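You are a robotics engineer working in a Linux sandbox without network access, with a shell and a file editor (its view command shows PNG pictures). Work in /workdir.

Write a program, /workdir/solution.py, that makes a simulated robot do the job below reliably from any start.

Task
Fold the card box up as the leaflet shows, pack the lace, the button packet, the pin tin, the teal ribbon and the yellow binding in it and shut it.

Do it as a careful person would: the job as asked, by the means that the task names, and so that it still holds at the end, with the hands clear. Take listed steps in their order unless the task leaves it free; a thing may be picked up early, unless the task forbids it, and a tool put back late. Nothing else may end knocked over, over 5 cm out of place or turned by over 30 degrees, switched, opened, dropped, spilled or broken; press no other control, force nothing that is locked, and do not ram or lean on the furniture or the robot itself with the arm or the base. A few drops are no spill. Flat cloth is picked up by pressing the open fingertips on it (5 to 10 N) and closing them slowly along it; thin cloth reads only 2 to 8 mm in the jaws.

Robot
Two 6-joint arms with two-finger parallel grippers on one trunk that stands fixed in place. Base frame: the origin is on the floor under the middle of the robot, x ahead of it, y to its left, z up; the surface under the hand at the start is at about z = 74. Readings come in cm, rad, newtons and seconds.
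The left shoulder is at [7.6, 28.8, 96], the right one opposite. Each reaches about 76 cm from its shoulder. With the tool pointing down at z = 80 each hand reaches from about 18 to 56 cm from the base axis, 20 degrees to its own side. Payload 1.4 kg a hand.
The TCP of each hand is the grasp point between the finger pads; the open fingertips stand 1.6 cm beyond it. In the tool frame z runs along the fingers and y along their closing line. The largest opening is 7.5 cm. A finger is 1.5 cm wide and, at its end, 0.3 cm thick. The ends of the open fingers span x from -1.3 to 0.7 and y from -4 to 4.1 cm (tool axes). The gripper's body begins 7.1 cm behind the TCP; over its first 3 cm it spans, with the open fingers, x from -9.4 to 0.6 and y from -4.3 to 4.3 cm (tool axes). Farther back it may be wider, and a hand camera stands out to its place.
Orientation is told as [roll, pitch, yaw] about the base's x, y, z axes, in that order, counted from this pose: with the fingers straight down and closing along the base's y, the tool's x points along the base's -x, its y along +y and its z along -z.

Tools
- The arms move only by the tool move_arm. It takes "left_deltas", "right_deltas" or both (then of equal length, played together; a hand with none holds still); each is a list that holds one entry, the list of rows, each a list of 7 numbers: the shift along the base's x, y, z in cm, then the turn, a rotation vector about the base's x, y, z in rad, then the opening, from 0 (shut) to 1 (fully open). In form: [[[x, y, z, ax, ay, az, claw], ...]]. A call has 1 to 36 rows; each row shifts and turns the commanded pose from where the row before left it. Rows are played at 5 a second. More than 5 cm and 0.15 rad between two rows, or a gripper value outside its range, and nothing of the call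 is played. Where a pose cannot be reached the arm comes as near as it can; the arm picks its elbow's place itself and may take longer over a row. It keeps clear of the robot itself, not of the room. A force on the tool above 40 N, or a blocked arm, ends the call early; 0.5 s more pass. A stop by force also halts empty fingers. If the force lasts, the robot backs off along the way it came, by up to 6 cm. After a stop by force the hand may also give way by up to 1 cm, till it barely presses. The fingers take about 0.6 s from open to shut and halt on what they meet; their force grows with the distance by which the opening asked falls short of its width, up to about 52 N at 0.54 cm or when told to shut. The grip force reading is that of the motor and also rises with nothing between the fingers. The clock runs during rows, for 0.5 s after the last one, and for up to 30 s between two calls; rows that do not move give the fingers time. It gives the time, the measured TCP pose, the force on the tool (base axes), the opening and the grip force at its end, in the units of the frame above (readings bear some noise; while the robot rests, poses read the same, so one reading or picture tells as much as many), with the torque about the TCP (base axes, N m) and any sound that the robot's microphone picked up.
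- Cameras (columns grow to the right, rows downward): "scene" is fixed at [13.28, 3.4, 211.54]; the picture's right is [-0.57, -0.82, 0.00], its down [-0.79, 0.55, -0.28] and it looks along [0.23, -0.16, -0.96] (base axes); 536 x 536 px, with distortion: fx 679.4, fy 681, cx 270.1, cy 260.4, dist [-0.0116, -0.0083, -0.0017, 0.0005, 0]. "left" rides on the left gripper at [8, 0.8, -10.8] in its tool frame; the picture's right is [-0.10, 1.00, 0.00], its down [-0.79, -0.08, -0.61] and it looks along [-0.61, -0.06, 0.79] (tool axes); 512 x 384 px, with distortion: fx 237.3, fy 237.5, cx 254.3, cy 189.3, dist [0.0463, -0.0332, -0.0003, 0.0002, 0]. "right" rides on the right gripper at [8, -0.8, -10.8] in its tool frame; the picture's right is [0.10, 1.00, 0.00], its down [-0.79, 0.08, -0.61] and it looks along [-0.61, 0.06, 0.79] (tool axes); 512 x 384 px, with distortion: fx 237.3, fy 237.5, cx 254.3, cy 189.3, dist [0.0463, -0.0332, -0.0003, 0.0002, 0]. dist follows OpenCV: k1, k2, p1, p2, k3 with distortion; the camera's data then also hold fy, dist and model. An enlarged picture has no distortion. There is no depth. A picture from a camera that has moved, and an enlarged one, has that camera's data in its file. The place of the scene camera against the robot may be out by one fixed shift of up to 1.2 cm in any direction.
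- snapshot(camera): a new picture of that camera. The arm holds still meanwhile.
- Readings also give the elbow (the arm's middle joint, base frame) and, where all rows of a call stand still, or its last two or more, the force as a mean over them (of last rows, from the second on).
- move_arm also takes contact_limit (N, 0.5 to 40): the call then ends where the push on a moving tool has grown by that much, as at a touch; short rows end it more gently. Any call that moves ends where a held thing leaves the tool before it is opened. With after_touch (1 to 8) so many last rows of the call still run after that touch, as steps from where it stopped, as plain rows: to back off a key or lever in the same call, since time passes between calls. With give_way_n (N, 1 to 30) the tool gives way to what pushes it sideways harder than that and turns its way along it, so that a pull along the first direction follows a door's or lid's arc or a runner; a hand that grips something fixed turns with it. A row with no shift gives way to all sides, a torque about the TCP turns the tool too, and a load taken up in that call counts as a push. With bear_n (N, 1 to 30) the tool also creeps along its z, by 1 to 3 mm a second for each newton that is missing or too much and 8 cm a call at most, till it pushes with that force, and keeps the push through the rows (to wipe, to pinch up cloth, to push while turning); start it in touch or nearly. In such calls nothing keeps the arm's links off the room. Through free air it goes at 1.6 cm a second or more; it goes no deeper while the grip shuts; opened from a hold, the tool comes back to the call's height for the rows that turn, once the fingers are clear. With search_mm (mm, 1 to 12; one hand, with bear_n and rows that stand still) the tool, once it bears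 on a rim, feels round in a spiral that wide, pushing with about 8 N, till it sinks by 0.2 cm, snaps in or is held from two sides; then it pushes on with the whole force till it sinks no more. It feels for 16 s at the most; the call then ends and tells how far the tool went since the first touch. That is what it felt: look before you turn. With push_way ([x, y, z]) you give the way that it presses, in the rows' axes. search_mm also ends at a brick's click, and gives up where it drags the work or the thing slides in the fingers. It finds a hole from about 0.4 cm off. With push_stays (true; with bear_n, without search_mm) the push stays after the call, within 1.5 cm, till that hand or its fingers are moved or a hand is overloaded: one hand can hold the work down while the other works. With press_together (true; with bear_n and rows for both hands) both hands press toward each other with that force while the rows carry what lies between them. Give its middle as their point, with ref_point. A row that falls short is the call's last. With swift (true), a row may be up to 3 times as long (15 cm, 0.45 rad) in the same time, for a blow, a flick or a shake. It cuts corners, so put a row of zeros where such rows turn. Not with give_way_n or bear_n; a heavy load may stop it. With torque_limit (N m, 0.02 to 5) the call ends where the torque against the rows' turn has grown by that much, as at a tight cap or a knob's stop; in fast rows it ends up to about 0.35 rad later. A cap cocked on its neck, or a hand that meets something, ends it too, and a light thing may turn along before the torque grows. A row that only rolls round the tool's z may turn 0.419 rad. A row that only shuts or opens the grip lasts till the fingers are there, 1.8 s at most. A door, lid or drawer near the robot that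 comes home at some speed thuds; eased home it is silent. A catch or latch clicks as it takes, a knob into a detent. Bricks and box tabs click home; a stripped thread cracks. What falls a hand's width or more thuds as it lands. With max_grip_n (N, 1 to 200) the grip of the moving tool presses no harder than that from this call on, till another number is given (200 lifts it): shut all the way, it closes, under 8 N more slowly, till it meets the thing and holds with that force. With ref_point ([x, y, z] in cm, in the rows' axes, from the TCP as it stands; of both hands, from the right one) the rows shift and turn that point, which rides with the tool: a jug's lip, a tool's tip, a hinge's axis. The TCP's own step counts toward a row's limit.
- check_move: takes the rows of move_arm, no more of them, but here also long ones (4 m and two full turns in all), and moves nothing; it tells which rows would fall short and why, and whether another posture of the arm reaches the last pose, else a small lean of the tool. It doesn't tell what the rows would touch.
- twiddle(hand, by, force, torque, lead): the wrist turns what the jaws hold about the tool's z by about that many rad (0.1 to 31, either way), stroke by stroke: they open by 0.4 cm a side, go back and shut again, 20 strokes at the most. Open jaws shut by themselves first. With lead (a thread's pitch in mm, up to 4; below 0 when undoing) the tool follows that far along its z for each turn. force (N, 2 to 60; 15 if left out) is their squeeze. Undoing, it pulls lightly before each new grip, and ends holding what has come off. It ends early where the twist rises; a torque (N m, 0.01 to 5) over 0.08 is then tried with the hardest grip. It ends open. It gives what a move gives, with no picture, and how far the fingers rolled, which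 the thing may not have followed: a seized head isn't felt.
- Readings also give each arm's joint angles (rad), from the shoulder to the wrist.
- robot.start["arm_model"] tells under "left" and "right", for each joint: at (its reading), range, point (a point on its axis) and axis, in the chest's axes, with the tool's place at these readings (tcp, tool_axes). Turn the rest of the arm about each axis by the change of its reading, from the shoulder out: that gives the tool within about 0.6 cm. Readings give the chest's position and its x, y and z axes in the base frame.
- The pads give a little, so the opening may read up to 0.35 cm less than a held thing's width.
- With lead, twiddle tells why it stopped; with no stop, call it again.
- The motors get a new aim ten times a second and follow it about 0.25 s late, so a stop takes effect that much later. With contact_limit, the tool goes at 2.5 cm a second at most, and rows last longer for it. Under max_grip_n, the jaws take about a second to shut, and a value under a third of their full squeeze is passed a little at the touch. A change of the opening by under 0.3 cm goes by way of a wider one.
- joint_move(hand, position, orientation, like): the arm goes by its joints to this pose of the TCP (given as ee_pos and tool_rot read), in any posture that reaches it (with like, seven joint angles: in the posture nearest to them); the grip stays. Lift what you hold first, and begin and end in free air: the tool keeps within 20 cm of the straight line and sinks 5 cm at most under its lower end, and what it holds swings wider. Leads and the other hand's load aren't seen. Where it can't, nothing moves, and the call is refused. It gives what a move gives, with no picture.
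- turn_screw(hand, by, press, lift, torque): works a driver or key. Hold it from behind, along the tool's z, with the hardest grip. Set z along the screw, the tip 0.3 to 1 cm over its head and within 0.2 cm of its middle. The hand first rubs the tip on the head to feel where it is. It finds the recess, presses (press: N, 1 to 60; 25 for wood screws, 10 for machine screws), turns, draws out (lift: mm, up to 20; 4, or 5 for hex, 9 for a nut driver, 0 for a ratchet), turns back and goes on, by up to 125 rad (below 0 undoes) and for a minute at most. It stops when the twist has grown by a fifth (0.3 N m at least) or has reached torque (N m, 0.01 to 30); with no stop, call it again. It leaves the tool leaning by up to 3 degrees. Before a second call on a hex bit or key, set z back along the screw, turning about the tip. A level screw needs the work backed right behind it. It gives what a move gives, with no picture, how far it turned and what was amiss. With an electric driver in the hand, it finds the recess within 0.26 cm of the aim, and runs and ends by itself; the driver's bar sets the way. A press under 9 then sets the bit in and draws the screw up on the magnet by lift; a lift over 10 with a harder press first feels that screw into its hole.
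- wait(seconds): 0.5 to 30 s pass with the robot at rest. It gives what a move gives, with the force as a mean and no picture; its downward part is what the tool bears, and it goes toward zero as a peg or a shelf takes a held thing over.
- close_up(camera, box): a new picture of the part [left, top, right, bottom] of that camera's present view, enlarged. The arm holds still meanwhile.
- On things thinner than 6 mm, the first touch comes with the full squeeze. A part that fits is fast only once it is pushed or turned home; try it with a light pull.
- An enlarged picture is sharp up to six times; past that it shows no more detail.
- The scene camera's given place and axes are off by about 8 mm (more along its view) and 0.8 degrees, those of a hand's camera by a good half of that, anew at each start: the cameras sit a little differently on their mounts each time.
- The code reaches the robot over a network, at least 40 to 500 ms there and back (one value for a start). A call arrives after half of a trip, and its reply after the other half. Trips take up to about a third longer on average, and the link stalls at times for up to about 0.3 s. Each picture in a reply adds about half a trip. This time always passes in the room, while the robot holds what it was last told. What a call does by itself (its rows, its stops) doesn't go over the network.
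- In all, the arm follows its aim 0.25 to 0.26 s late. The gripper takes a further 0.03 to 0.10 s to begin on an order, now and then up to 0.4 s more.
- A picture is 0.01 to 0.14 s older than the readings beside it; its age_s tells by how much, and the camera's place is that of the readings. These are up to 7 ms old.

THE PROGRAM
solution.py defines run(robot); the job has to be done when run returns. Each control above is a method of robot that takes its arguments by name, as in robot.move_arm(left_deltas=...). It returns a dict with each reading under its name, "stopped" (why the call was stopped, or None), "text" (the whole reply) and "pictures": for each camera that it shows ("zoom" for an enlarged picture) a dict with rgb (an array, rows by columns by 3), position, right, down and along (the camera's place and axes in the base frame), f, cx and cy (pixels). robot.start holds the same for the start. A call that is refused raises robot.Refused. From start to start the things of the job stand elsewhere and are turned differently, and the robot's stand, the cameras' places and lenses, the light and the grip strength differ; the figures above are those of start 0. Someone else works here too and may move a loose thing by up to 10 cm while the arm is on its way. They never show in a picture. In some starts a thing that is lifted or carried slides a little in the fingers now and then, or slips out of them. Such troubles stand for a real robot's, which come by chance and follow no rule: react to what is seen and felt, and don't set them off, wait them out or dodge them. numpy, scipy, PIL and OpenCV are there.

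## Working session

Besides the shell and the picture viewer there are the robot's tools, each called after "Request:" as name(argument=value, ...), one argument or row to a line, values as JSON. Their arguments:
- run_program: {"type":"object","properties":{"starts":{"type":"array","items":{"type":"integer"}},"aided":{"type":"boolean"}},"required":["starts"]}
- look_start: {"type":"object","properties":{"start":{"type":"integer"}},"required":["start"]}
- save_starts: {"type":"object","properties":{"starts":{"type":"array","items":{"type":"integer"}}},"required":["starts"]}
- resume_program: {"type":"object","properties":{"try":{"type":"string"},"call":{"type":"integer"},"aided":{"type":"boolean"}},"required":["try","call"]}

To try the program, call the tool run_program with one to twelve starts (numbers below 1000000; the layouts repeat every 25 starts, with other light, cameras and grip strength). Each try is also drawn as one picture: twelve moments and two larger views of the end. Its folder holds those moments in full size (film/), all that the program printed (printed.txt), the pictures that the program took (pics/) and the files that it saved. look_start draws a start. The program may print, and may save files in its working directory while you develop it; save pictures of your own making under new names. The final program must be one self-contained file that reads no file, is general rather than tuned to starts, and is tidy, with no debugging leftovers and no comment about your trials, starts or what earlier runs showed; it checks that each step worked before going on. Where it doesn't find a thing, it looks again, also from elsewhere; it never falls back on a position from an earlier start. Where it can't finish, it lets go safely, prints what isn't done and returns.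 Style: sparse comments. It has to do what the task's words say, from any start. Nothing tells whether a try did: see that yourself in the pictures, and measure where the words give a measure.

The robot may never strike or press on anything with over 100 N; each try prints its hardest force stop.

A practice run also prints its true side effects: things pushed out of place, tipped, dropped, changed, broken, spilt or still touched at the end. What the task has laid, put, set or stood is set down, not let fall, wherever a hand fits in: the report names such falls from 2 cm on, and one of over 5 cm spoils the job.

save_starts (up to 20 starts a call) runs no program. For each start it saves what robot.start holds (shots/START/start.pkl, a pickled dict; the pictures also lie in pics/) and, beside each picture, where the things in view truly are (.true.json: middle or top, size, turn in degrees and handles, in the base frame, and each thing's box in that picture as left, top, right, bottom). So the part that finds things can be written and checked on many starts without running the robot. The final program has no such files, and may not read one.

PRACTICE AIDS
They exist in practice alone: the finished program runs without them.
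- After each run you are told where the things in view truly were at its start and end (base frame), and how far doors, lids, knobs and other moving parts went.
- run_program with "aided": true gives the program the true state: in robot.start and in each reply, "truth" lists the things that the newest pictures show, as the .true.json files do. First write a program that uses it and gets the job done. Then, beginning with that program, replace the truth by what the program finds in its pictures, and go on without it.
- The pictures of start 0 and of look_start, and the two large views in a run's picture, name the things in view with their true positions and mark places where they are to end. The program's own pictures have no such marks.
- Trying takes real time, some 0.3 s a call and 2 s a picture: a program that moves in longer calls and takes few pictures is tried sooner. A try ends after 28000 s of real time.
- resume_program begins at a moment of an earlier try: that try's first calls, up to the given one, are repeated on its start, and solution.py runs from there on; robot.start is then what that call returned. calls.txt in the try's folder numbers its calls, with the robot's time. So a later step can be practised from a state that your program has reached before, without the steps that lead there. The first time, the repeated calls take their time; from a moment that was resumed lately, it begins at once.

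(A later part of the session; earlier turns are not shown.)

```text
truly, at the start (base frame, cm): card box middle [45.1, -12.3, 74.1], turned -6.0 degrees; lace middle [36.2, 29.4, 74.9], turned -52.0 degrees; card box inside top [45.1, -12.2, 74.3], turned -6.0 degrees; button packet middle [48.0, 26.5, 74.9], turned 42.0 degrees; pin tin middle [57.6, -33.8, 74.9], turned 85.0 degrees; teal ribbon middle [23.3, -29.8, 74.9], turned -45.0 degrees; yellow binding middle [35.0, -37.7, 74.9], turned -81.0 degrees; card box left front ear middle [32.5, -21.9, 74.1], turned to -0.0 degrees (shut 90.0, open 0.0); card box left back ear middle [34.6, -0.7, 74.1], turned to 0.0 degrees (shut 90.0, open 0.0); card box left lid wing middle [36.6, 9.5, 74.1], turned to 0.0 degrees (shut 90.0, open 0.0); card box left side middle [33.5, -11.2, 74.1], turned to 0.0 degrees (shut 90.0, open 0.0); card box front wall middle [44.0, -22.9, 74.1], turned to -0.0 degrees (shut 90.0, open 0.0); card box wall top middle [43.7, -25.6, 74.1], turned to -0.0 degrees (shut 90.0, open 0.0); card box inner wall middle [43.5, -28.3, 74.1], turned to 0.0 degrees (shut 90.0, open 0.0); card box lid middle [47.1, 8.2, 74.1], turned to 0.0 degrees (shut 90.0, open 0.0); card box back wall middle [46.1, -1.8, 74.1], turned to -0.0 degrees (shut 90.0, open 0.0)
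truly, at the end (base frame, cm): card box middle [40.2, -7.8, 74.1], turned 1.0 degrees; lace middle [36.4, 36.2, 74.9], turned 11.0 degrees; card box inside top [40.2, -7.6, 74.3], turned 1.0 degrees; button packet middle [55.8, 26.9, 74.9], turned 52.0 degrees; pin tin middle [57.6, -33.8, 74.9], turned 85.0 degrees; teal ribbon middle [23.3, -29.8, 74.9], turned -45.0 degrees; yellow binding middle [35.0, -37.7, 74.9], turned -81.0 degrees; card box left front ear middle [31.4, -15.9, 77.9], turned to 86.2 degrees (shut 90.0, open 0.0); card box left lid wing middle [29.3, 13.0, 74.2], turned to 0.9 degrees (shut 90.0, open 0.0); card box left back ear middle [31.0, 0.1, 77.7], turned to 84.8 degrees (shut 90.0, open 0.0); card box lid middle [39.9, 12.8, 74.2], turned to -0.0 degrees (shut 90.0, open 0.0); card box left side middle [29.3, -8.0, 75.8], turned to 43.6 degrees (shut 90.0, open 0.0); card box lid flap middle [39.7, 22.4, 74.2], turned to 0.2 degrees (shut 90.0, open 0.0); card box back wall middle [40.0, 2.8, 74.2], turned to 0.0 degrees (shut 90.0, open 0.0); card box right back ear middle [46.7, 0.0, 76.7], turned to 92.8 degrees (shut 90.0, open 0.0); card box right lid wing middle [50.4, 13.3, 74.2], turned to 0.8 degrees (shut 90.0, open 0.0)
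truly, parts that move: card box left front ear turns from 90 (shut) to 0 (open) degrees: -0 at the start, -28.6 to 159.6 on the way, 86.2 at the end; card box left back ear turns from 90 (shut) to 0 (open) degrees: 0 at the start, -28.5 to 158.1 on the way, 84.8 at the end; card box left lid wing turns from 90 (shut) to 0 (open) degrees: 0 at the start, 0 to 1.4 on the way, 0.9 at the end; card box left side turns from 90 (shut) to 0 (open) degrees: 0 at the start, 0 to 147.2 on the way, 43.6 at the end; card box front wall turns from 90 (shut) to 0 (open) degrees: -0 at the start, -0 to 1.7 on the way, 0 at the end; card box wall top turns from 90 (shut) to 0 (open) degrees: -0 at the start, -0 to 0.2 on the way, 0.1 at the end; card box inner wall turns from 90 (shut) to 0 (open) degrees: 0 at the start, -0.1 to 0 on the way, -0.1 at the end; card box lid turns from 90 (shut) to 0 (open) degrees: 0 at the start, -0.2 to 0.1 on the way, -0 at the end
Not done: raise_front front does not succeed

start 68: the program ran to its end; ended at 1578 s after 922 calls; force stops 0; side effects: none; picture: runs/112_start68/film.png
truly, at the start (base frame, cm): card box middle [46.3, -6.9, 74.1], turned 25.0 degrees; lace middle [45.1, 38.0, 74.9], turned 41.0 degrees; card box inside top [46.3, -6.8, 74.3], turned 25.0 degrees; button packet middle [55.5, 38.1, 74.9], turned 107.0 degrees; pin tin middle [57.8, -28.9, 74.9], turned -31.0 degrees; teal ribbon middle [70.9, -30.5, 74.9], turned 124.0 degrees; yellow binding middle [38.1, -33.3, 74.9], turned 146.0 degrees; card box lid flap middle [33.6, 20.5, 74.1], turned to 0.0 degrees (shut 90.0, open 0.0); card box left front ear middle [40.4, -21.6, 74.1], turned to -0.0 degrees (shut 90.0, open 0.0); card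 box right lid wing middle [47.1, 16.5, 74.1], turned to 0.0 degrees (shut 90.0, open 0.0); card box lid middle [37.6, 11.8, 74.1], turned to 0.0 degrees (shut 90.0, open 0.0)
truly, at the end (base frame, cm): card box middle [38.5, -9.4, 74.1], turned 12.0 degrees; card box inside top [38.4, -9.2, 74.3], turned 12.0 degrees; card box wall top middle [40.2, -17.0, 79.0], turned to 79.6 degrees (shut 90.0, open 0.0); card box left front ear middle [34.0, -18.4, 76.6], turned to 89.6 degrees (shut 90.0, open 0.0); card box lid flap middle [40.0, -16.2, 77.2], turned to 87.8 degrees (shut 90.0, open 0.0); card box front wall middle [40.2, -17.4, 76.6], turned to 89.5 degrees (shut 90.0, open 0.0); card box back wall middle [36.7, -1.3, 76.6], turned to 87.3 degrees (shut 90.0, open 0.0); card box inner wall middle [40.1, -16.7, 76.7], turned to 99.4 degrees (shut 90.0, open 0.0); card box left back ear middle [30.4, -3.1, 76.6], turned to 89.6 degrees (shut 90.0, open 0.0); card box lid middle [38.3, -8.7, 79.1], turned to 91.7 degrees (shut 90.0, open 0.0); card box left lid wing middle [29.8, -10.9, 77.2], turned to 87.6 degrees (shut 90.0, open 0.0); card box left side middle [29.5, -11.3, 76.6], turned to 89.1 degrees (shut 90.0, open 0.0); card box right lid wing middle [47.0, -7.1, 77.2], turned to 87.6 degrees (shut 90.0, open 0.0); card box right side middle [47.4, -7.4, 76.6], turned to 89.1 degrees (shut 90.0, open 0.0); leaflet middle [75.8, 8.1, 87.3], turned -78.0 degrees
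truly, parts that move: card box lid flap turns from 90 (shut) to 0 (open) degrees: 0 at the start, -19.2 to 110 on the way, 87.8 at the end; card box left front ear turns from 90 (shut) to 0 (open) degrees: -0 at the start, -41.1 to 157.6 on the way, 89.6 at the end; card box right lid wing turns from 90 (shut) to 0 (open) degrees: 0 at the start, 0 to 161.6 on the way, 87.6 at the end; card box lid turns from 90 (shut) to 0 (open) degrees: 0 at the start, -12.6 to 91.7 on the way, 91.7 at the end; card box inner wall turns from 90 (shut) to 0 (open) degrees: 0 at the start, 0 to 110.5 on the way, 99.4 at the end; card box wall top turns from 90 (shut) to 0 (open) degrees: -0 at the start, -0 to 80.8 on the way, 79.6 at the end; card box front wall turns from 90 (shut) to 0 (open) degrees: -0 at the start, -0 to 92.6 on the way, 89.5 at the end; card box left side turns from 90 (shut) to 0 (open) degrees: 0 at the start, 0 to 150.6 on the way, 89.1 at the end

start 55: the program ran to its end; ended at 1609 s after 830 calls; force stops 0; side effects: none; picture: runs/112_start55/film.png
truly, at the start (base frame, cm): card box middle [42.7, -2.3, 74.1], turned 33.0 degrees; lace middle [64.9, 43.0, 74.9], turned 114.0 degrees; card box inside top [42.6, -2.2, 74.3], turned 33.0 degrees; button packet middle [51.6, 31.9, 74.9], turned 135.0 degrees; pin tin middle [56.2, -25.9, 74.9], turned -115.0 degrees; teal ribbon middle [39.7, -36.2, 74.9], turned -129.0 degrees; yellow binding middle [31.7, -24.4, 74.9], turned -89.0 degrees; card box left side middle [33.0, -8.6, 74.1], turned to 0.0 degrees (shut 90.0, open 0.0); card box left front ear middle [38.9, -17.6, 74.1], turned to -0.0 degrees (shut 90.0, open 0.0); card box left back ear middle [27.3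, 0.2, 74.1], turned to 0.0 degrees (shut 90.0, open 0.0); card box front wall middle [48.5, -11.2, 74.1], turned to -0.0 degrees (shut 90.0, open 0.0); card box wall top middle [50.0, -13.5, 74.1], turned to -0.0 degrees (shut 90.0, open 0.0); card box back wall middle [37.0, 6.6, 74.1], turned to -0.0 degrees (shut 90.0, open 0.0); card box inner wall middle [51.4, -15.8, 74.1], turned to -0.0 degrees (shut 90.0, open 0.0); card box left lid wing middle [22.5, 9.5, 74.1], turned to 0.0 degrees (shut 90.0, open 0.0); card box lid flap middle [26.3, 23.0, 74.1], turned to 0.0 degrees (shut 90.0, open 0.0)
truly, at the end (base frame, cm): card box middle [38.7, -9.9, 74.1], turned 11.0 degrees; card box inside top [38.7, -9.7, 74.3], turned 11.0 degrees; card box wall top middle [40.2, -17.6, 79.0], turned to 80.3 degrees (shut 90.0, open 0.0); card box back wall middle [37.2, -1.8, 76.6], turned to 87.4 degrees (shut 90.0, open 0.0); card box left front ear middle [34.1, -18.8, 76.6], turned to 89.6 degrees (shut 90.0, open 0.0); card box front wall middle [40.3, -17.9, 76.6], turned to 89.5 degrees (shut 90.0, open 0.0); card box lid flap middle [40.1, -16.8, 77.0], turned to 87.2 degrees (shut 90.0, open 0.0); card box inner wall middle [40.1, -17.2, 76.7], turned to 98.7 degrees (shut 90.0, open 0.0); card box left back ear middle [30.9, -3.4, 76.6], turned to 89.6 degrees (shut 90.0, open 0.0); card box lid middle [38.6, -9.2, 79.0], turned to 92.4 degrees (shut 90.0, open 0.0); card box left lid wing middle [30.0, -11.2, 77.1], turned to 87.7 degrees (shut 90.0, open 0.0); card box left side middle [29.7, -11.6, 76.6], turned to 89.2 degrees (shut 90.0, open 0.0); card box right lid wing middle [47.3, -7.9, 77.1], turned to 87.7 degrees (shut 90.0, open 0.0); card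 box right side middle [47.7, -8.2, 76.6], turned to 89.2 degrees (shut 90.0, open 0.0); leaflet middle [80.7, 0.6, 87.3], turned -77.0 degrees
truly, parts that move: card box left side turns from 90 (shut) to 0 (open) degrees: 0 at the start, -0.1 to 151.9 on the way, 89.2 at the end; card box left front ear turns from 90 (shut) to 0 (open) degrees: -0 at the start, -45.4 to 158.2 on the way, 89.6 at the end; card box left back ear turns from 90 (shut) to 0 (open) degrees: 0 at the start, -45.6 to 167.5 on the way, 89.6 at the end; card box front wall turns from 90 (shut) to 0 (open) degrees: -0 at the start, -0 to 91.2 on the way, 89.5 at the end; card box wall top turns from 90 (shut) to 0 (open) degrees: -0 at the start, -0 to 97.7 on the way, 80.3 at the end; card box back wall turns from 90 (shut) to 0 (open) degrees: -0 at the start, -1.4 to 90.5 on the way, 87.4 at the end; card box inner wall turns from 90 (shut) to 0 (open) degrees: -0 at the start, -0 to 110.3 on the way, 98.7 at the end; card box left lid wing turns from 90 (shut) to 0 (open) degrees: 0 at the start, 0 to 165.2 on the way, 87.7 at the end
```

```bash
cd /workdir; for s in 21 23 49; do echo "#### $s"; grep -v "^  cal\|touch\|sighted\|stirred\|seen\|picked" runs/112_start$s/log.txt | cut -c1-150 | awk '/== calibrated/{f=1} f'; done
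```

```text
#### 21
== calibrated | call 404 t661 cpu85 (40.2 -8.3 2) 
pair left [4, 1, 30, -23.1, 0] hold [11.06  3.5   1.9 ] [ 0.12  0.45 -0.88] room 2.5 merit 0.9
pair right [5, -1, -20, 4.8, 14] hold [-6.49 -0.05  1.89] [ 0.14 -0.2  -0.97] room 4.1 merit 3.4
   look12 mis 0.00 (40.4 -8.3 1) fW84 fF-13 fB-15
== wall far wall | call 453 t757 cpu90 (40.4 -8.3 1) fW84 fF-13 fB-15
pair left [5, 1, 30, 4.8, 14] hold [ 2.63 -0.19  1.86] [-0.24  0.4  -0.88] room 2.8 merit 0.1
   look13 mis 0.00 (40.9 -8.0 -2) nW89 fW84 nF-30 fF-15 nB-28 fB-15
== wall near wall | call 484 t814 cpu102 (40.9 -8.0 -2) nW89 fW84 nF-30 fF-15 nB-28 fB-15
pair left [75, 0, 15, False] hold [ 0.  -6.   1.9] [ 0.  0. -1.] room 3.7 merit 8.8
TROUBLE the hands cannot both reach the box
   look14 mis 0.00 (41.0 -8.0 -2) nW88 fW83 nF-29 fF-14 nB-29 fB44
== fold_ear far back ear | call 502 t857 cpu104 (41.0 -8.0 -2) nW88 fW83 nF-29 fF-14 nB-29 fB44
   look15 mis 0.01 (39.2 -8.0 -1) nW87 fW81 nF-28 fF-13 nB-27 fB48
== move box | call 516 t878 cpu105 (39.2 -8.0 -1) nW87 fW81 nF-28 fF-13 nB-27 fB48
pair left [0, 0, 15, False] hold [-3.76 -6.78  1.75] [ 0.13  0.45 -0.88] room 3.7 merit 2.9
   look16 mis 0.00 (39.3 -8.0 -1) nW88 fW75 nF-28 fF-13 nB-29 fB88
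== fold_ear far back ear | call 533 t914 cpu107 (39.3 -8.0 -1) nW88 fW75 nF-28 fF-13 nB-29 fB88
pair left [75, 12, 15, True] hold [ 0.  -6.   1.9] [ 0.  0. -1.] room 3.4 merit 7.8
pair left [0, 0, 15, False] hold [ 0.  -6.   1.9] [ 0.  0. -1.] room 4.2 merit 3.0
   look17 mis 0.00 (38.9 -8.3 1) nW88 fW75 nF-31 fF-13 nB82 fB86
== fold_ear near back ear | call 560 t970 cpu112 (38.9 -8.3 1) nW88 fW75 nF-31 fF-13 nB82 fB86
pair right [75, 12, 15, False] hold [0.39 6.   1.95] [ 0.   -0.24 -0.97] room 4.1 merit 9.2
pair right [0, 12, 15, False] hold [0.39 6.   1.95] [ 0.   -0.24 -0.97] room 4.2 merit 5.3
   look18 mis 0.00 (38.9 -8.3 1) nW80 fW76 nF86 fF-13 nB83 fB87
== fold_ear near front ear | call 588 t1035 cpu115 (38.9 -8.3 1) nW80 fW76 nF86 fF-13 nB83 fB87
pair right [-75, 5, 15, False] hold [0.4 6.4 1.9] [ 0.   -0.47 -0.88] room 4.2 merit 7.8
pair right [0, 12, 15, False] hold [-4.47  4.08  1.92] [ 0.3  -0.36 -0.88] room 3.9 merit 2.4
   look19 mis 0.00 (39.0 -8.3 1) nW80 fW75 nF86 fF86 nB84 fB87
== fold_ear far front ear | call 617 t1107 cpu118 (39.0 -8.3 1) nW80 fW75 nF86 fF86 nB84 fB87
pair left  hold [  0.08 -10.81   1.75] [ 0.2   0.42 -0.88] room 5.4 merit 4.1
pair right [1.5, 1, 10, 10, 38] hold [0.39 7.01 1.95] [ 0.01 -0.24 -0.97] room 3.1 merit 4.0
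   look20 mis 0.00 (40.1 -8.5 -3) nW44 fW75 nF84 fF86 nB82 fB90
== raise_front front | call 660 t1184 cpu122 (40.1 -8.5 -3) nW44 fW75 nF84 fF86 nB82 fB90
pair right  hold [-1.61  7.04  1.95] [ 0.   -0.24 -0.97] room 3.9 merit 5.3
   look21 mis 0.00 (40.1 -8.5 -3) nW44 fW75 nF84 fF86 nB85 fB90
== stand_wall near wall | call 675 t1213 cpu128 (40.1 -8.5 -3) nW44 fW75 nF84 fF86 nB85 fB90
pair right  hold [-1.63  5.42  1.9 ] [-0.01 -0.47 -0.88] room 4.9 merit 4.9
   look22 mis 0.00 (40.1 -8.5 -3) nW43 fW75 nF84 fF88 nB85 fB91
== stand_wall near wall | call 690 t1242 cpu134 (40.1 -8.5 -3) nW43 fW75 nF84 fF88 nB85 fB91
pair left  hold [ -1.84 -10.8    1.75] [ 0.2   0.43 -0.88] room 5.6 merit 4.5
pair right [1.5, 1, 10, 10, 38] hold [-1.76  7.21  1.96] [ 0.17 -0.17 -0.97] room 4.9 merit 4.3
   look23 mis 0.00 (40.4 -8.6 -5) nW61 fW75 nF88 fF90 nB81 fB91 F48
== raise_front front | call 733 t1325 cpu137 (40.4 -8.6 -5) nW61 fW75 nF88 fF90 nB81 fB91 F48
pair right  hold [-1.61  7.05  1.95] [ 0.01 -0.24 -0.97] room 3.8 merit 4.9
   look24 mis 0.00 (40.4 -8.7 -4) nW61 fW75 nF89 fF91 nB84 fB90 F47
== stand_wall near wall | call 748 t1354 cpu142 (40.4 -8.7 -4) nW61 fW75 nF89 fF91 nB84 fB90 F47
pair right  hold [2.38 7.07 1.95] [ 0.02 -0.24 -0.97] room 5.6 merit 4.5
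   look25 mis 0.00 (40.4 -8.8 -4) nW61 fW75 nF89 fF91 nB84 fB86 F47
== stand_wall near wall | call 763 t1384 cpu148 (40.4 -8.8 -4) nW61 fW75 nF89 fF91 nB84 fB86 F47
pair right  hold [-1.64  5.43  1.9 ] [-0.01 -0.47 -0.88] room 4.9 merit 4.9
   look26 mis 0.00 (40.4 -8.8 -4) nW63 fW75 nF85 fF91 nB84 fB83 F46
== stand_wall near wall | call 778 t1412 cpu153 (40.4 -8.8 -4) nW63 fW75 nF85 fF91 nB84 fB83 F46
pair right  hold [-4.34  4.76  1.86] [ 0.24 -0.01 -0.97] room 3.4 merit 5.6
   look27 mis 0.00 (40.4 -8.6 -4) nW65 fW87 nF85 fF91 nB85 fB84 F46
== stand_wall far wall | call 793 t1441 cpu156 (40.4 -8.6 -4) nW65 fW87 nF85 fF91 nB85 fB84 F46
pair right  hold [0.35 5.44 1.9 ] [ 0.01 -0.47 -0.88] room 3.7 merit 4.6
   look28 mis 0.00 (40.4 -8.7 -4) nW65 fW84 nF82 fF99 nB85 fB88 F52 I43
== roll_front front | call 815 t1482 cpu160 (40.4 -8.7 -4) nW65 fW84 nF82 fF99 nB85 fB88 F52 I43
pair right  hold [-1.61  7.05  1.95] [ 0.01 -0.24 -0.97] room 3.8 merit 5.1
   look29 mis 0.00 (40.4 -8.7 -4) nW65 fW84 nF80 fF99 nB85 fB88 F52 I42
== stand_wall near wall | call 830 t1512 cpu165 (40.4 -8.7 -4) nW65 fW84 nF80 fF99 nB85 fB88 F52 I42
pair right  hold [-1.76  7.21  1.96] [ 0.17 -0.17 -0.97] room 4.8 merit 5.0
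   look30 mis 0.00 (40.4 -8.6 -4) nW65 fW83 nF80 fF99 nB85 fB88 F52 I40
== stand_wall near wall | call 845 t1542 cpu170 (40.4 -8.6 -4) nW65 fW83 nF80 fF99 nB85 fB88 F52 I40
pair right  hold [0.35 5.44 1.9 ] [ 0.01 -0.47 -0.88] room 6.3 merit 3.7
   look31 mis 0.00 (40.5 -8.6 -4) nW65 fW84 nF80 fF99 nB85 fB85 F52 I40
== stand_wall near wall | call 860 t1571 cpu176 (40.5 -8.6 -4) nW65 fW84 nF80 fF99 nB85 fB85 F52 I40
pair right  hold [-4.34  4.76  1.86] [ 0.24 -0.01 -0.97] room 3.4 merit 5.4
   look32 mis 0.00 (40.5 -8.6 -4) nW64 fW87 nF81 fF97 nB85 fB89 F52 I40
== stand_wall far wall | call 875 t1602 cpu178 (40.5 -8.6 -4) nW64 fW87 nF81 fF97 nB85 fB89 F52 I40
pair right  hold [0.06 7.28 1.97] [ 0.02 -0.47 -0.88] room 4.1 merit 4.5
   look33 mis 0.00 (40.5 -8.6 -4) nW63 fW87 nF88 fF97 nB85 fB89 F54 I48
== roll_front front | call 898 t1642 cpu181 (40.5 -8.6 -4) nW63 fW87 nF88 fF97 nB85 fB89 F54 I48
pair right  hold [0.35 5.44 1.9 ] [ 0.01 -0.47 -0.88] room 3.7 merit 3.9
   look34 mis 0.00 (40.5 -8.6 -4) nW63 fW87 nF90 fF98 nB85 fB89 F52 I52
== roll_front front | call 921 t1682 cpu184 (40.5 -8.6 -4) nW63 fW87 nF90 fF98 nB85 fB89 F52 I52
pair right  hold [0.06 7.28 1.97] [ 0.02 -0.47 -0.88] room 4.1 merit 3.0
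   look35 mis 0.00 (40.5 -8.6 -4) nW64 fW86 nF92 fF98 nB86 fB89 F52 I52
== roll_front front | call 945 t1724 cpu187 (40.5 -8.6 -4) nW64 fW86 nF92 fF98 nB86 fB89 F52 I52
pair right  hold [-0.15  7.77  1.8 ] [ 0.35 -0.31 -0.88] room 8.7 merit 6.1
   look36 mis 0.00 (40.6 -8.8 -4) nW63 fW87 nF100 fF98 nB85 fB84 F55 I48
== roll_front front | call 968 t1768 cpu190 (40.6 -8.8 -4) nW63 fW87 nF100 fF98 nB85 fB84 F55 I48
GIVEN UP roll_front front does not succeed
#### 23
== calibrated | call 204 t327 cpu33 (39.4 -8.0 0) 
pair right [4, -1, 30, -23.1, 0] hold [11.13  4.45  1.9 ] [ 0.06 -0.47 -0.88] room 3.1 merit 0.8
   look4 mis 0.00 (39.4 -7.9 0) fB3
== wall far wall | call 225 t365 cpu36 (39.4 -7.9 0) fB3
pair right [0, -1, 10, -23.1, 0] hold [11.15  4.73  1.75] [ 0.06 -0.47 -0.88] room 5.2 merit 0.3
pair right [5, -1, -10, 4.8, 14] hold [-6.49 -0.06  1.89] [ 0.14 -0.2  -0.97] room 3.7 merit 2.7
   look5 mis 0.00 (39.6 -8.3 2) fW76 fF-12 fB-13
== wall far wall | call 278 t467 cpu43 (39.6 -8.3 2) fW76 fF-12 fB-13
pair right  hold [-10.7   4.    1.9] [ 0.  0. -1.] room 3.9 merit 6.1
pair right [-5, 1, -20, 4.8, 14] hold [2.41 0.38 1.9 ] [-0.02 -0.47 -0.88] room 3.2 merit 2.0
   look6 mis 0.00 (39.7 -8.5 1) nW50 fW86 fF-13 fB-13
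== wall near wall | call 329 t569 cpu54 (39.7 -8.5 1) nW50 fW86 fF-13 fB-13
pair right [-5, 1, -20, 4.8, 14] hold [2.41 0.39 1.9 ] [-0.02 -0.47 -0.88] room 3.1 merit 1.4
   look7 mis 0.00 (39.8 -8.5 1) nW70 fW86 fF-13 fB-13
== wall near wall | call 361 t632 cpu66 (39.8 -8.5 1) nW70 fW86 fF-13 fB-13
pair left [75, 5, 15, False] hold [-4.  -6.   1.9] [ 0.  0. -1.] room 4.1 merit 10.1
pair left [0, 0, 15, False] hold [-3.8  -6.79  1.75] [ 0.14  0.45 -0.88] room 4.3 merit 3.0
   look8 mis 0.00 (39.8 -8.5 1) nW70 fW76 fF-12 fB91
== fold_ear far back ear | call 389 t695 cpu69 (39.8 -8.5 1) nW70 fW76 fF-12 fB91
pair left [75, 12, 15, False] hold [-3.83 -6.35  1.85] [-0.11  0.21 -0.97] room 4.4 merit 7.5
pair left [0, 0, 15, False] hold [-0.  -6.   1.9] [ 0.  0. -1.] room 4.0 merit 2.9
   look9 mis 0.00 (39.8 -8.6 2) nW64 fW76 fF-13 nB78 fB90
== fold_ear near back ear | call 415 t747 cpu74 (39.8 -8.6 2) nW64 fW76 fF-13 nB78 fB90
pair right  hold [-2.   7.   1.9] [ 0.  0. -1.] room 4.3 merit 6.7
   look10 mis 0.00 (39.8 -8.6 2) nW71 fW76 fF-13 nB78 fB90
== stand_wall near wall | call 430 t779 cpu79 (39.8 -8.6 2) nW71 fW76 fF-13 nB78 fB90
pair right [75, 12, 15, False] hold [0.39 6.01 1.95] [ 0.   -0.24 -0.97] room 4.4 merit 9.9
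pair right [0, 5, 15, False] hold [0.39 6.01 1.95] [ 0.   -0.24 -0.97] room 5.1 merit 5.3
   look11 mis 0.00 (39.8 -8.4 1) nW62 fW76 nF82 fF-13 nB78 fB90
== fold_ear near front ear | call 458 t837 cpu82 (39.8 -8.4 1) nW62 fW76 nF82 fF-13 nB78 fB90
pair right  hold [-2.   7.   1.9] [ 0.  0. -1.] room 3.4 merit 6.0
   look12 mis 0.00 (39.8 -8.4 1) nW72 fW76 nF82 fF-13 nB78 fB90
== stand_wall near wall | call 473 t869 cpu87 (39.8 -8.4 1) nW72 fW76 nF82 fF-13 nB78 fB90
pair right [-75, 12, 15, False] hold [0.39 6.01 1.95] [ 0.   -0.24 -0.97] room 2.8 merit 7.9
pair right [0, 0, 0, False] hold [-4.47  4.07  1.92] [ 0.31 -0.36 -0.88] room 4.4 merit 2.5
   look13 mis 0.00 (39.8 -8.4 1) nW72 fW73 nF82 fF78 nB78 fB90
== fold_ear far front ear | call 501 t929 cpu91 (39.8 -8.4 1) nW72 fW73 nF82 fF78 nB78 fB90
pair left  hold [  0.08 -10.81   1.75] [ 0.21  0.42 -0.88] room 5.6 merit 3.5
pair right [1.5, 1, 10, 10, 38] hold [0.39 7.01 1.95] [ 0.01 -0.24 -0.97] room 3.8 merit 4.5
   look14 mis 0.00 (40.0 -8.4 1) nW70 fW74 nF83 fF78 nB77 fB89 F45
== raise_front front | call 544 t1000 cpu94 (40.0 -8.4 1) nW70 fW74 nF83 fF78 nB77 fB89 F45
pair right  hold [-1.61  7.01  1.95] [ 0.   -0.24 -0.97] room 4.2 merit 5.8
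   look15 mis 0.00 (40.1 -8.4 1) nW72 fW74 nF83 fF78 nB77 fB89 F44
== stand_wall near wall | call 559 t1026 cpu99 (40.1 -8.4 1) nW72 fW74 nF83 fF78 nB77 fB89 F44
pair right  hold [-0.   7.   1.9] [ 0.  0. -1.] room 5.4 merit 5.5
   look16 mis 0.00 (40.1 -8.4 1) nW72 fW74 nF83 fF78 nB77 fB89 F43
== stand_wall near wall | call 574 t1059 cpu104 (40.1 -8.4 1) nW72 fW74 nF83 fF78 nB77 fB89 F43
pair right  hold [0.39 7.02 1.95] [ 0.01 -0.24 -0.97] room 6.8 merit 5.7
   look17 mis 0.00 (40.0 -8.4 1) nW72 fW73 nF83 fF78 nB77 fB89 F43
== stand_wall near wall | call 589 t1091 cpu109 (40.0 -8.4 1) nW72 fW73 nF83 fF78 nB77 fB89 F43
pair right  hold [-4.37  2.81  1.86] [ 0.24 -0.02 -0.97] room 4.6 merit 6.0
   look18 mis 0.00 (40.1 -8.4 1) nW72 fW86 nF83 fF80 nB78 fB90 F42
== stand_wall far wall | call 604 t1123 cpu111 (40.1 -8.4 1) nW72 fW86 nF83 fF80 nB78 fB90 F42
pair right  hold [0.39 5.41 1.9 ] [ 0.   -0.47 -0.88] room 3.9 merit 4.7
   look19 mis 0.00 (40.1 -8.4 1) nW70 fW76 nF80 fF78 nB78 fB90 F52 I34
== roll_front front | call 626 t1158 cpu115 (40.1 -8.4 1) nW70 fW76 nF80 fF78 nB78 fB90 F52 I34
pair right  hold [-1.61  7.01  1.95] [ 0.   -0.24 -0.97] room 4.2 merit 5.8
   look20 mis 0.00 (40.0 -8.4 1) nW71 fW76 nF80 fF78 nB78 fB90 F52 I32
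== stand_wall near wall | call 641 t1187 cpu121 (40.0 -8.4 1) nW71 fW76 nF80 fF78 nB78 fB90 F52 I32
pair right  hold [-1.61  7.01  1.95] [ 0.   -0.24 -0.97] room 4.2 merit 5.1
   look21 mis 0.00 (40.1 -8.4 1) nW70 fW76 nF80 fF78 nB78 fB90 F52 I31
== stand_wall near wall | call 656 t1215 cpu127 (40.1 -8.4 1) nW70 fW76 nF80 fF78 nB78 fB90 F52 I31
pair right  hold [2.39 7.03 1.95] [ 0.02 -0.24 -0.97] room 5.8 merit 4.6
   look22 mis 0.00 (40.1 -8.4 1) nW71 fW76 nF82 fF78 nB78 fB86 F52 I30
== stand_wall near wall | call 671 t1243 cpu133 (40.1 -8.4 1) nW71 fW76 nF82 fF78 nB78 fB86 F52 I30
pair right  hold [-4.37  2.81  1.86] [ 0.24 -0.02 -0.97] room 4.6 merit 6.0
   look23 mis 0.00 (40.0 -8.4 1) nW71 fW86 nF83 fF83 nB78 fB86 F52 I20
== stand_wall far wall | call 686 t1276 cpu136 (40.0 -8.4 1) nW71 fW86 nF83 fF83 nB78 fB86 F52 I20
pair right  hold [-1.61  7.41  1.9 ] [ 0.   -0.47 -0.88] room 5.8 merit 4.1
   look24 mis 0.00 (40.0 -8.3 1) nW71 fW86 nF83 fF85 nB78 fB86 F52 I61
== roll_front front | call 709 t1314 cpu139 (40.0 -8.3 1) nW71 fW86 nF83 fF85 nB78 fB86 F52 I61
pair right  hold [-1.61  7.41  1.9 ] [ 0.   -0.47 -0.88] room 0.7 merit -3.9
   look25 mis 0.41 (22.6 -14.5 -74) nW54 fW56 nF91 fF70 nB3 fB78 F126 I183
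   look26 mis 0.44 (23.9 -27.3 -4) nW95 fW108 nF83 fF13 nB93 fB108 F52 I100
   look27 mis 0.39 (31.3 -0.3 2) nW62 fW72 nF50 fF102 nB80 fB17 F88 I-12
== roll_front front | call 752 t1388 cpu168 (31.3 -0.3 2) nW62 fW72 nF50 fF102 nB80 fB17 F88 I-12
   look28 mis 0.09 (27.0 -2.8 14) nW63 nF83 fF80 nB76 fB85 F68 I-16
== move box | call 766 t1419 cpu169 (27.0 -2.8 14) nW63 nF83 fF80 nB76 fB85 F68 I-16
slid [ 0.54 -0.12 -0.07]
slid [ 0.33  0.19 -0.19]
   look29 mis 0.00 (37.9 -7.2 0) nW66 nF82 fF77 nB78 fB86 F68 I-24
== move box | call 782 t1450 cpu170 (37.9 -7.2 0) nW66 nF82 fF77 nB78 fB86 F68 I-24
pair right  hold [0.39 7.02 1.95] [ 0.01 -0.24 -0.97] room 4.6 merit 6.2
   look30 mis 0.00 (38.0 -7.2 0) nW72 nF80 fF76 nB78 fB86 F68 I-24
== stand_wall near wall | call 797 t1476 cpu176 (38.0 -7.2 0) nW72 nF80 fF76 nB78 fB86 F68 I-24
pair right  hold [4.39 5.03 1.95] [ 0.01 -0.24 -0.97] room 5.2 merit 6.3
   look31 mis 0.00 (38.0 -7.2 0) nW73 nF79 fF76 nB77 fB86 F68 I-24
== stand_wall near wall | call 812 t1503 cpu182 (38.0 -7.2 0) nW73 nF79 fF76 nB77 fB86 F68 I-24
pair right  hold [4.39 5.03 1.95] [ 0.01 -0.24 -0.97] room 5.2 merit 6.7
   look32 mis 0.00 (37.9 -7.2 0) nW72 nF78 fF76 nB77 fB84 F68 I-22
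== stand_wall near wall | call 827 t1530 cpu187 (37.9 -7.2 0) nW72 nF78 fF76 nB77 fB84 F68 I-22
pair right  hold [-4.37  2.81  1.86] [ 0.24 -0.02 -0.97] room 4.6 merit 5.7
   look33 mis 0.00 (37.9 -7.2 0) nW72 nF80 fF78 nB77 fB86 F68 I-22
== stand_wall far wall | call 842 t1556 cpu190 (37.9 -7.2 0) nW72 nF80 fF78 nB77 fB86 F68 I-22
pair right  hold [-4.36  4.8   1.86] [ 0.24 -0.02 -0.97] room 4.8 merit 6.0
   look34 mis 0.00 (37.9 -7.2 0) nW72 nF78 fF78 nB77 fB85 F68 I-22
== stand_wall far wall | call 857 t1581 cpu193 (37.9 -7.2 0) nW72 nF78 fF78 nB77 fB85 F68 I-22
pair right  hold [-0.51  7.53  1.82] [ 0.01 -0.47 -0.88] room 7.8 merit 5.8
   look35 mis 0.00 (37.6 -7.0 0) nW72 nF83 fF78 nB77 fB86 F68 I-22
== stand_wall far wall | call 872 t1610 cpu196 (37.6 -7.0 0) nW72 nF83 fF78 nB77 fB86 F68 I-22
pair right  hold [0.22 7.35 1.86] [ 0.01 -0.24 -0.97] room 4.4 merit 5.4
   look36 mis 0.00 (37.7 -4.2 -2) nW71 nF79 fF78 nB78 fB85 F46 I40
== roll_front front | call 895 t1648 cpu199 (37.7 -4.2 -2) nW71 nF79 fF78 nB78 fB85 F46 I40
   look37 mis 0.00 (39.5 -8.0 -0) nW71 nF83 fF78 nB77 fB86 F46 I38
== move box | call 910 t1673 cpu200 (39.5 -8.0 -0) nW71 nF83 fF78 nB77 fB86 F46 I38
pair right  hold [-4.36  4.79  1.86] [ 0.24 -0.01 -0.97] room 4.6 merit 5.5
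   look38 mis 0.00 (39.5 -8.0 -0) nW72 nF79 fF75 nB77 fB86 F46 I30
== stand_wall far wall | call 925 t1705 cpu203 (39.5 -8.0 -0) nW72 nF79 fF75 nB77 fB86 F46 I30
pair right  hold [1.89 7.77 1.8 ] [ 0.35 -0.31 -0.88] room 6.4 merit 6.1
   look39 mis 0.00 (39.0 -7.6 -0) nW71 nF83 fF75 nB77 fB86 F47 I29
== stand_wall far wall | call 940 t1734 cpu206 (39.0 -7.6 -0) nW71 nF83 fF75 nB77 fB86 F47 I29
pair right  hold [1.94 7.47 1.92] [ 0.35 -0.31 -0.88] room 5.8 merit 5.2
   look40 mis 0.00 (38.8 -7.4 -0) nW68 nF79 fF74 nB78 fB85 F48 I38
== roll_front front | call 962 t1772 cpu209 (38.8 -7.4 -0) nW68 nF79 fF74 nB78 fB85 F48 I38
pair right  hold [-0.51  7.14  1.91] [ 0.01 -0.24 -0.97] room 6.7 merit 7.2
   look41 mis 0.00 (38.7 -7.3 -0) nW68 nF82 fF74 nB77 fB85 F49 I37
== roll_front front | call 985 t1813 cpu212 (38.7 -7.3 -0) nW68 nF82 fF74 nB77 fB85 F49 I37
GIVEN UP roll_front front does not succeed
#### 49
== calibrated | call 193 t362 cpu35 (39.4 -8.2 -1) 
pair left [4, 1, 30, -23.1, 0] hold [11.08  3.51  1.9 ] [ 0.12  0.45 -0.88] room 2.4 merit 0.4
pair right [5, -1, -10, 4.8, 14] hold [-6.48 -0.06  1.89] [ 0.14 -0.2  -0.97] room 2.9 merit 3.2
   look4 mis 0.00 (39.4 -8.2 -1) fW87 fF-14 fB-13
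== wall far wall | call 244 t475 cpu41 (39.4 -8.2 -1) fW87 fF-14 fB-13
pair right  hold [-10.7  -0.    1.9] [ 0.  0. -1.] room 4.3 merit 6.2
pair left [0, 1, 30, 4.8, 14] hold [ 2.2  -5.79  1.75] [ 0.16  0.44 -0.88] room 3.1 merit -0.6
   look5 mis 0.00 (39.8 -8.2 -3) nW54 fW87 fF-14 fB-13
== wall near wall | call 293 t588 cpu53 (39.8 -8.2 -3) nW54 fW87 fF-14 fB-13
pair left [0, 1, 30, 4.8, 14] hold [ 2.22 -5.78  1.75] [ 0.16  0.44 -0.88] room 3.4 merit -0.3
   look6 mis 0.00 (39.8 -8.2 -3) nW82 fW87 nF-12 fF-13 nB-13 fB-13
== wall near wall | call 326 t661 cpu64 (39.8 -8.2 -3) nW82 fW87 nF-12 fF-13 nB-13 fB-13
pair left [75, 0, 15, False] hold [-4.  -6.   1.9] [ 0.  0. -1.] room 4.9 merit 9.3
pair left [0, 0, 15, False] hold [-0.64 -6.37  1.82] [ 0.16  0.44 -0.88] room 4.6 merit -0.4
   look7 mis 0.00 (39.8 -8.2 -3) nW82 fW74 nF-14 fF-12 nB-13 fB94
== fold_ear far back ear | call 353 t736 cpu67 (39.8 -8.2 -3) nW82 fW74 nF-14 fF-12 nB-13 fB94
pair left [75, 12, 15, True] hold [-0.  -6.   1.9] [ 0.  0. -1.] room 3.6 merit 7.9
pair left [0, 5, 15, False] hold [-0.  -6.   1.9] [ 0.  0. -1.] room 4.0 merit 2.9
   look8 mis 0.00 (39.7 -8.2 -3) nW78 fW74 nF-6 fF-13 nB86 fB93
== fold_ear near back ear | call 380 t798 cpu72 (39.7 -8.2 -3) nW78 fW74 nF-6 fF-13 nB86 fB93
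pair right [75, 12, 15, False] hold [0.39 6.04 1.95] [ 0.01 -0.24 -0.97] room 4.6 merit 9.4
pair right [0, 5, 15, False] hold [0.39 6.04 1.95] [ 0.01 -0.24 -0.97] room 5.1 merit 5.0
   look9 mis 0.00 (39.7 -8.2 -3) nW76 fW74 nF87 fF-13 nB86 fB94
== fold_ear near front ear | call 407 t867 cpu75 (39.7 -8.2 -3) nW76 fW74 nF87 fF-13 nB86 fB94
pair right [-75, 12, 15, False] hold [0.39 6.04 1.95] [ 0.01 -0.24 -0.97] room 3.0 merit 8.0
pair right [0, 0, 0, False] hold [-4.47  4.04  1.92] [ 0.31 -0.35 -0.88] room 4.1 merit 2.9
   look10 mis 0.00 (39.8 -8.2 -2) nW75 fW75 nF86 fF82 nB86 fB94
== fold_ear far front ear | call 434 t937 cpu79 (39.8 -8.2 -2) nW75 fW75 nF86 fF82 nB86 fB94
pair left  hold [  0.14 -10.8    1.75] [ 0.2   0.42 -0.88] room 6.0 merit 3.6
pair right [1.5, 1, 10, 10, 38] hold [-1.75  7.2   1.96] [ 0.17 -0.17 -0.97] room 4.5 merit 4.1
   look11 mis 0.00 (40.3 -8.5 -6) nW46 fW74 nF86 fF81 nB85 fB93
== raise_front front | call 478 t1028 cpu83 (40.3 -8.5 -6) nW46 fW74 nF86 fF81 nB85 fB93
   look12 mis 0.00 (39.5 -8.0 0) nW44 fW88 nF86 fF82 nB86 fB93
== move box | call 492 t1054 cpu83 (39.5 -8.0 0) nW44 fW88 nF86 fF82 nB86 fB93
pair right  hold [-1.6  5.4  1.9] [-0.01 -0.47 -0.88] room 4.7 merit 5.2
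   look13 mis 0.00 (39.5 -8.0 0) nW46 fW87 nF86 fF80 nB85 fB92
== stand_wall near wall | call 507 t1090 cpu89 (39.5 -8.0 0) nW46 fW87 nF86 fF80 nB85 fB92
pair right  hold [0.39 5.41 1.9 ] [ 0.   -0.47 -0.88] room 6.4 merit 5.3
   look14 mis 0.00 (39.5 -7.9 0) nW45 fW88 nF86 fF82 nB86 fB93
== stand_wall near wall | call 522 t1128 cpu95 (39.5 -7.9 0) nW45 fW88 nF86 fF82 nB86 fB93
pair left  hold [ -2.25 -10.6    1.86] [-0.17  0.44 -0.88] room 6.0 merit 4.3
pair right [1.5, 1, 10, 10, 38] hold [-2.02  5.47  1.92] [ 0.33 -0.34 -0.88] room 5.0 merit 4.1
   look15 mis 0.00 (39.5 -8.0 0) nW45 fW88 nF86 fF80 nB85 fB93
== raise_front front | call 565 t1219 cpu98 (39.5 -8.0 0) nW45 fW88 nF86 fF80 nB85 fB93
pair left  hold [  0.06 -10.41   1.86] [ 0.1   0.22 -0.97] room 5.9 merit 3.4
pair right [1.5, 1, 10, 10, 38] hold [-1.87  7.47  1.89] [ 0.17 -0.17 -0.97] room 6.7 merit 4.5
   look16 mis 0.00 (39.5 -8.0 0) nW44 fW87 nF86 fF83 nB85 fB92
== raise_front front | call 608 t1315 cpu102 (39.5 -8.0 0) nW44 fW87 nF86 fF83 nB85 fB92
pair left  hold [ -1.88 -10.8    1.75] [ 0.19  0.43 -0.88] room 7.9 merit 4.2
pair right [1.5, 1, 30, 10, 38] hold [-2.5   7.54  1.82] [ 0.   -0.47 -0.88] room 9.1 merit 5.8
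   look17 mis 0.00 (39.5 -8.1 0) nW44 fW88 nF86 fF82 nB85 fB92
== raise_front front | call 651 t1412 cpu105 (39.5 -8.1 0) nW44 fW88 nF86 fF82 nB85 fB92
GIVEN UP raise_front front does not succeed
```

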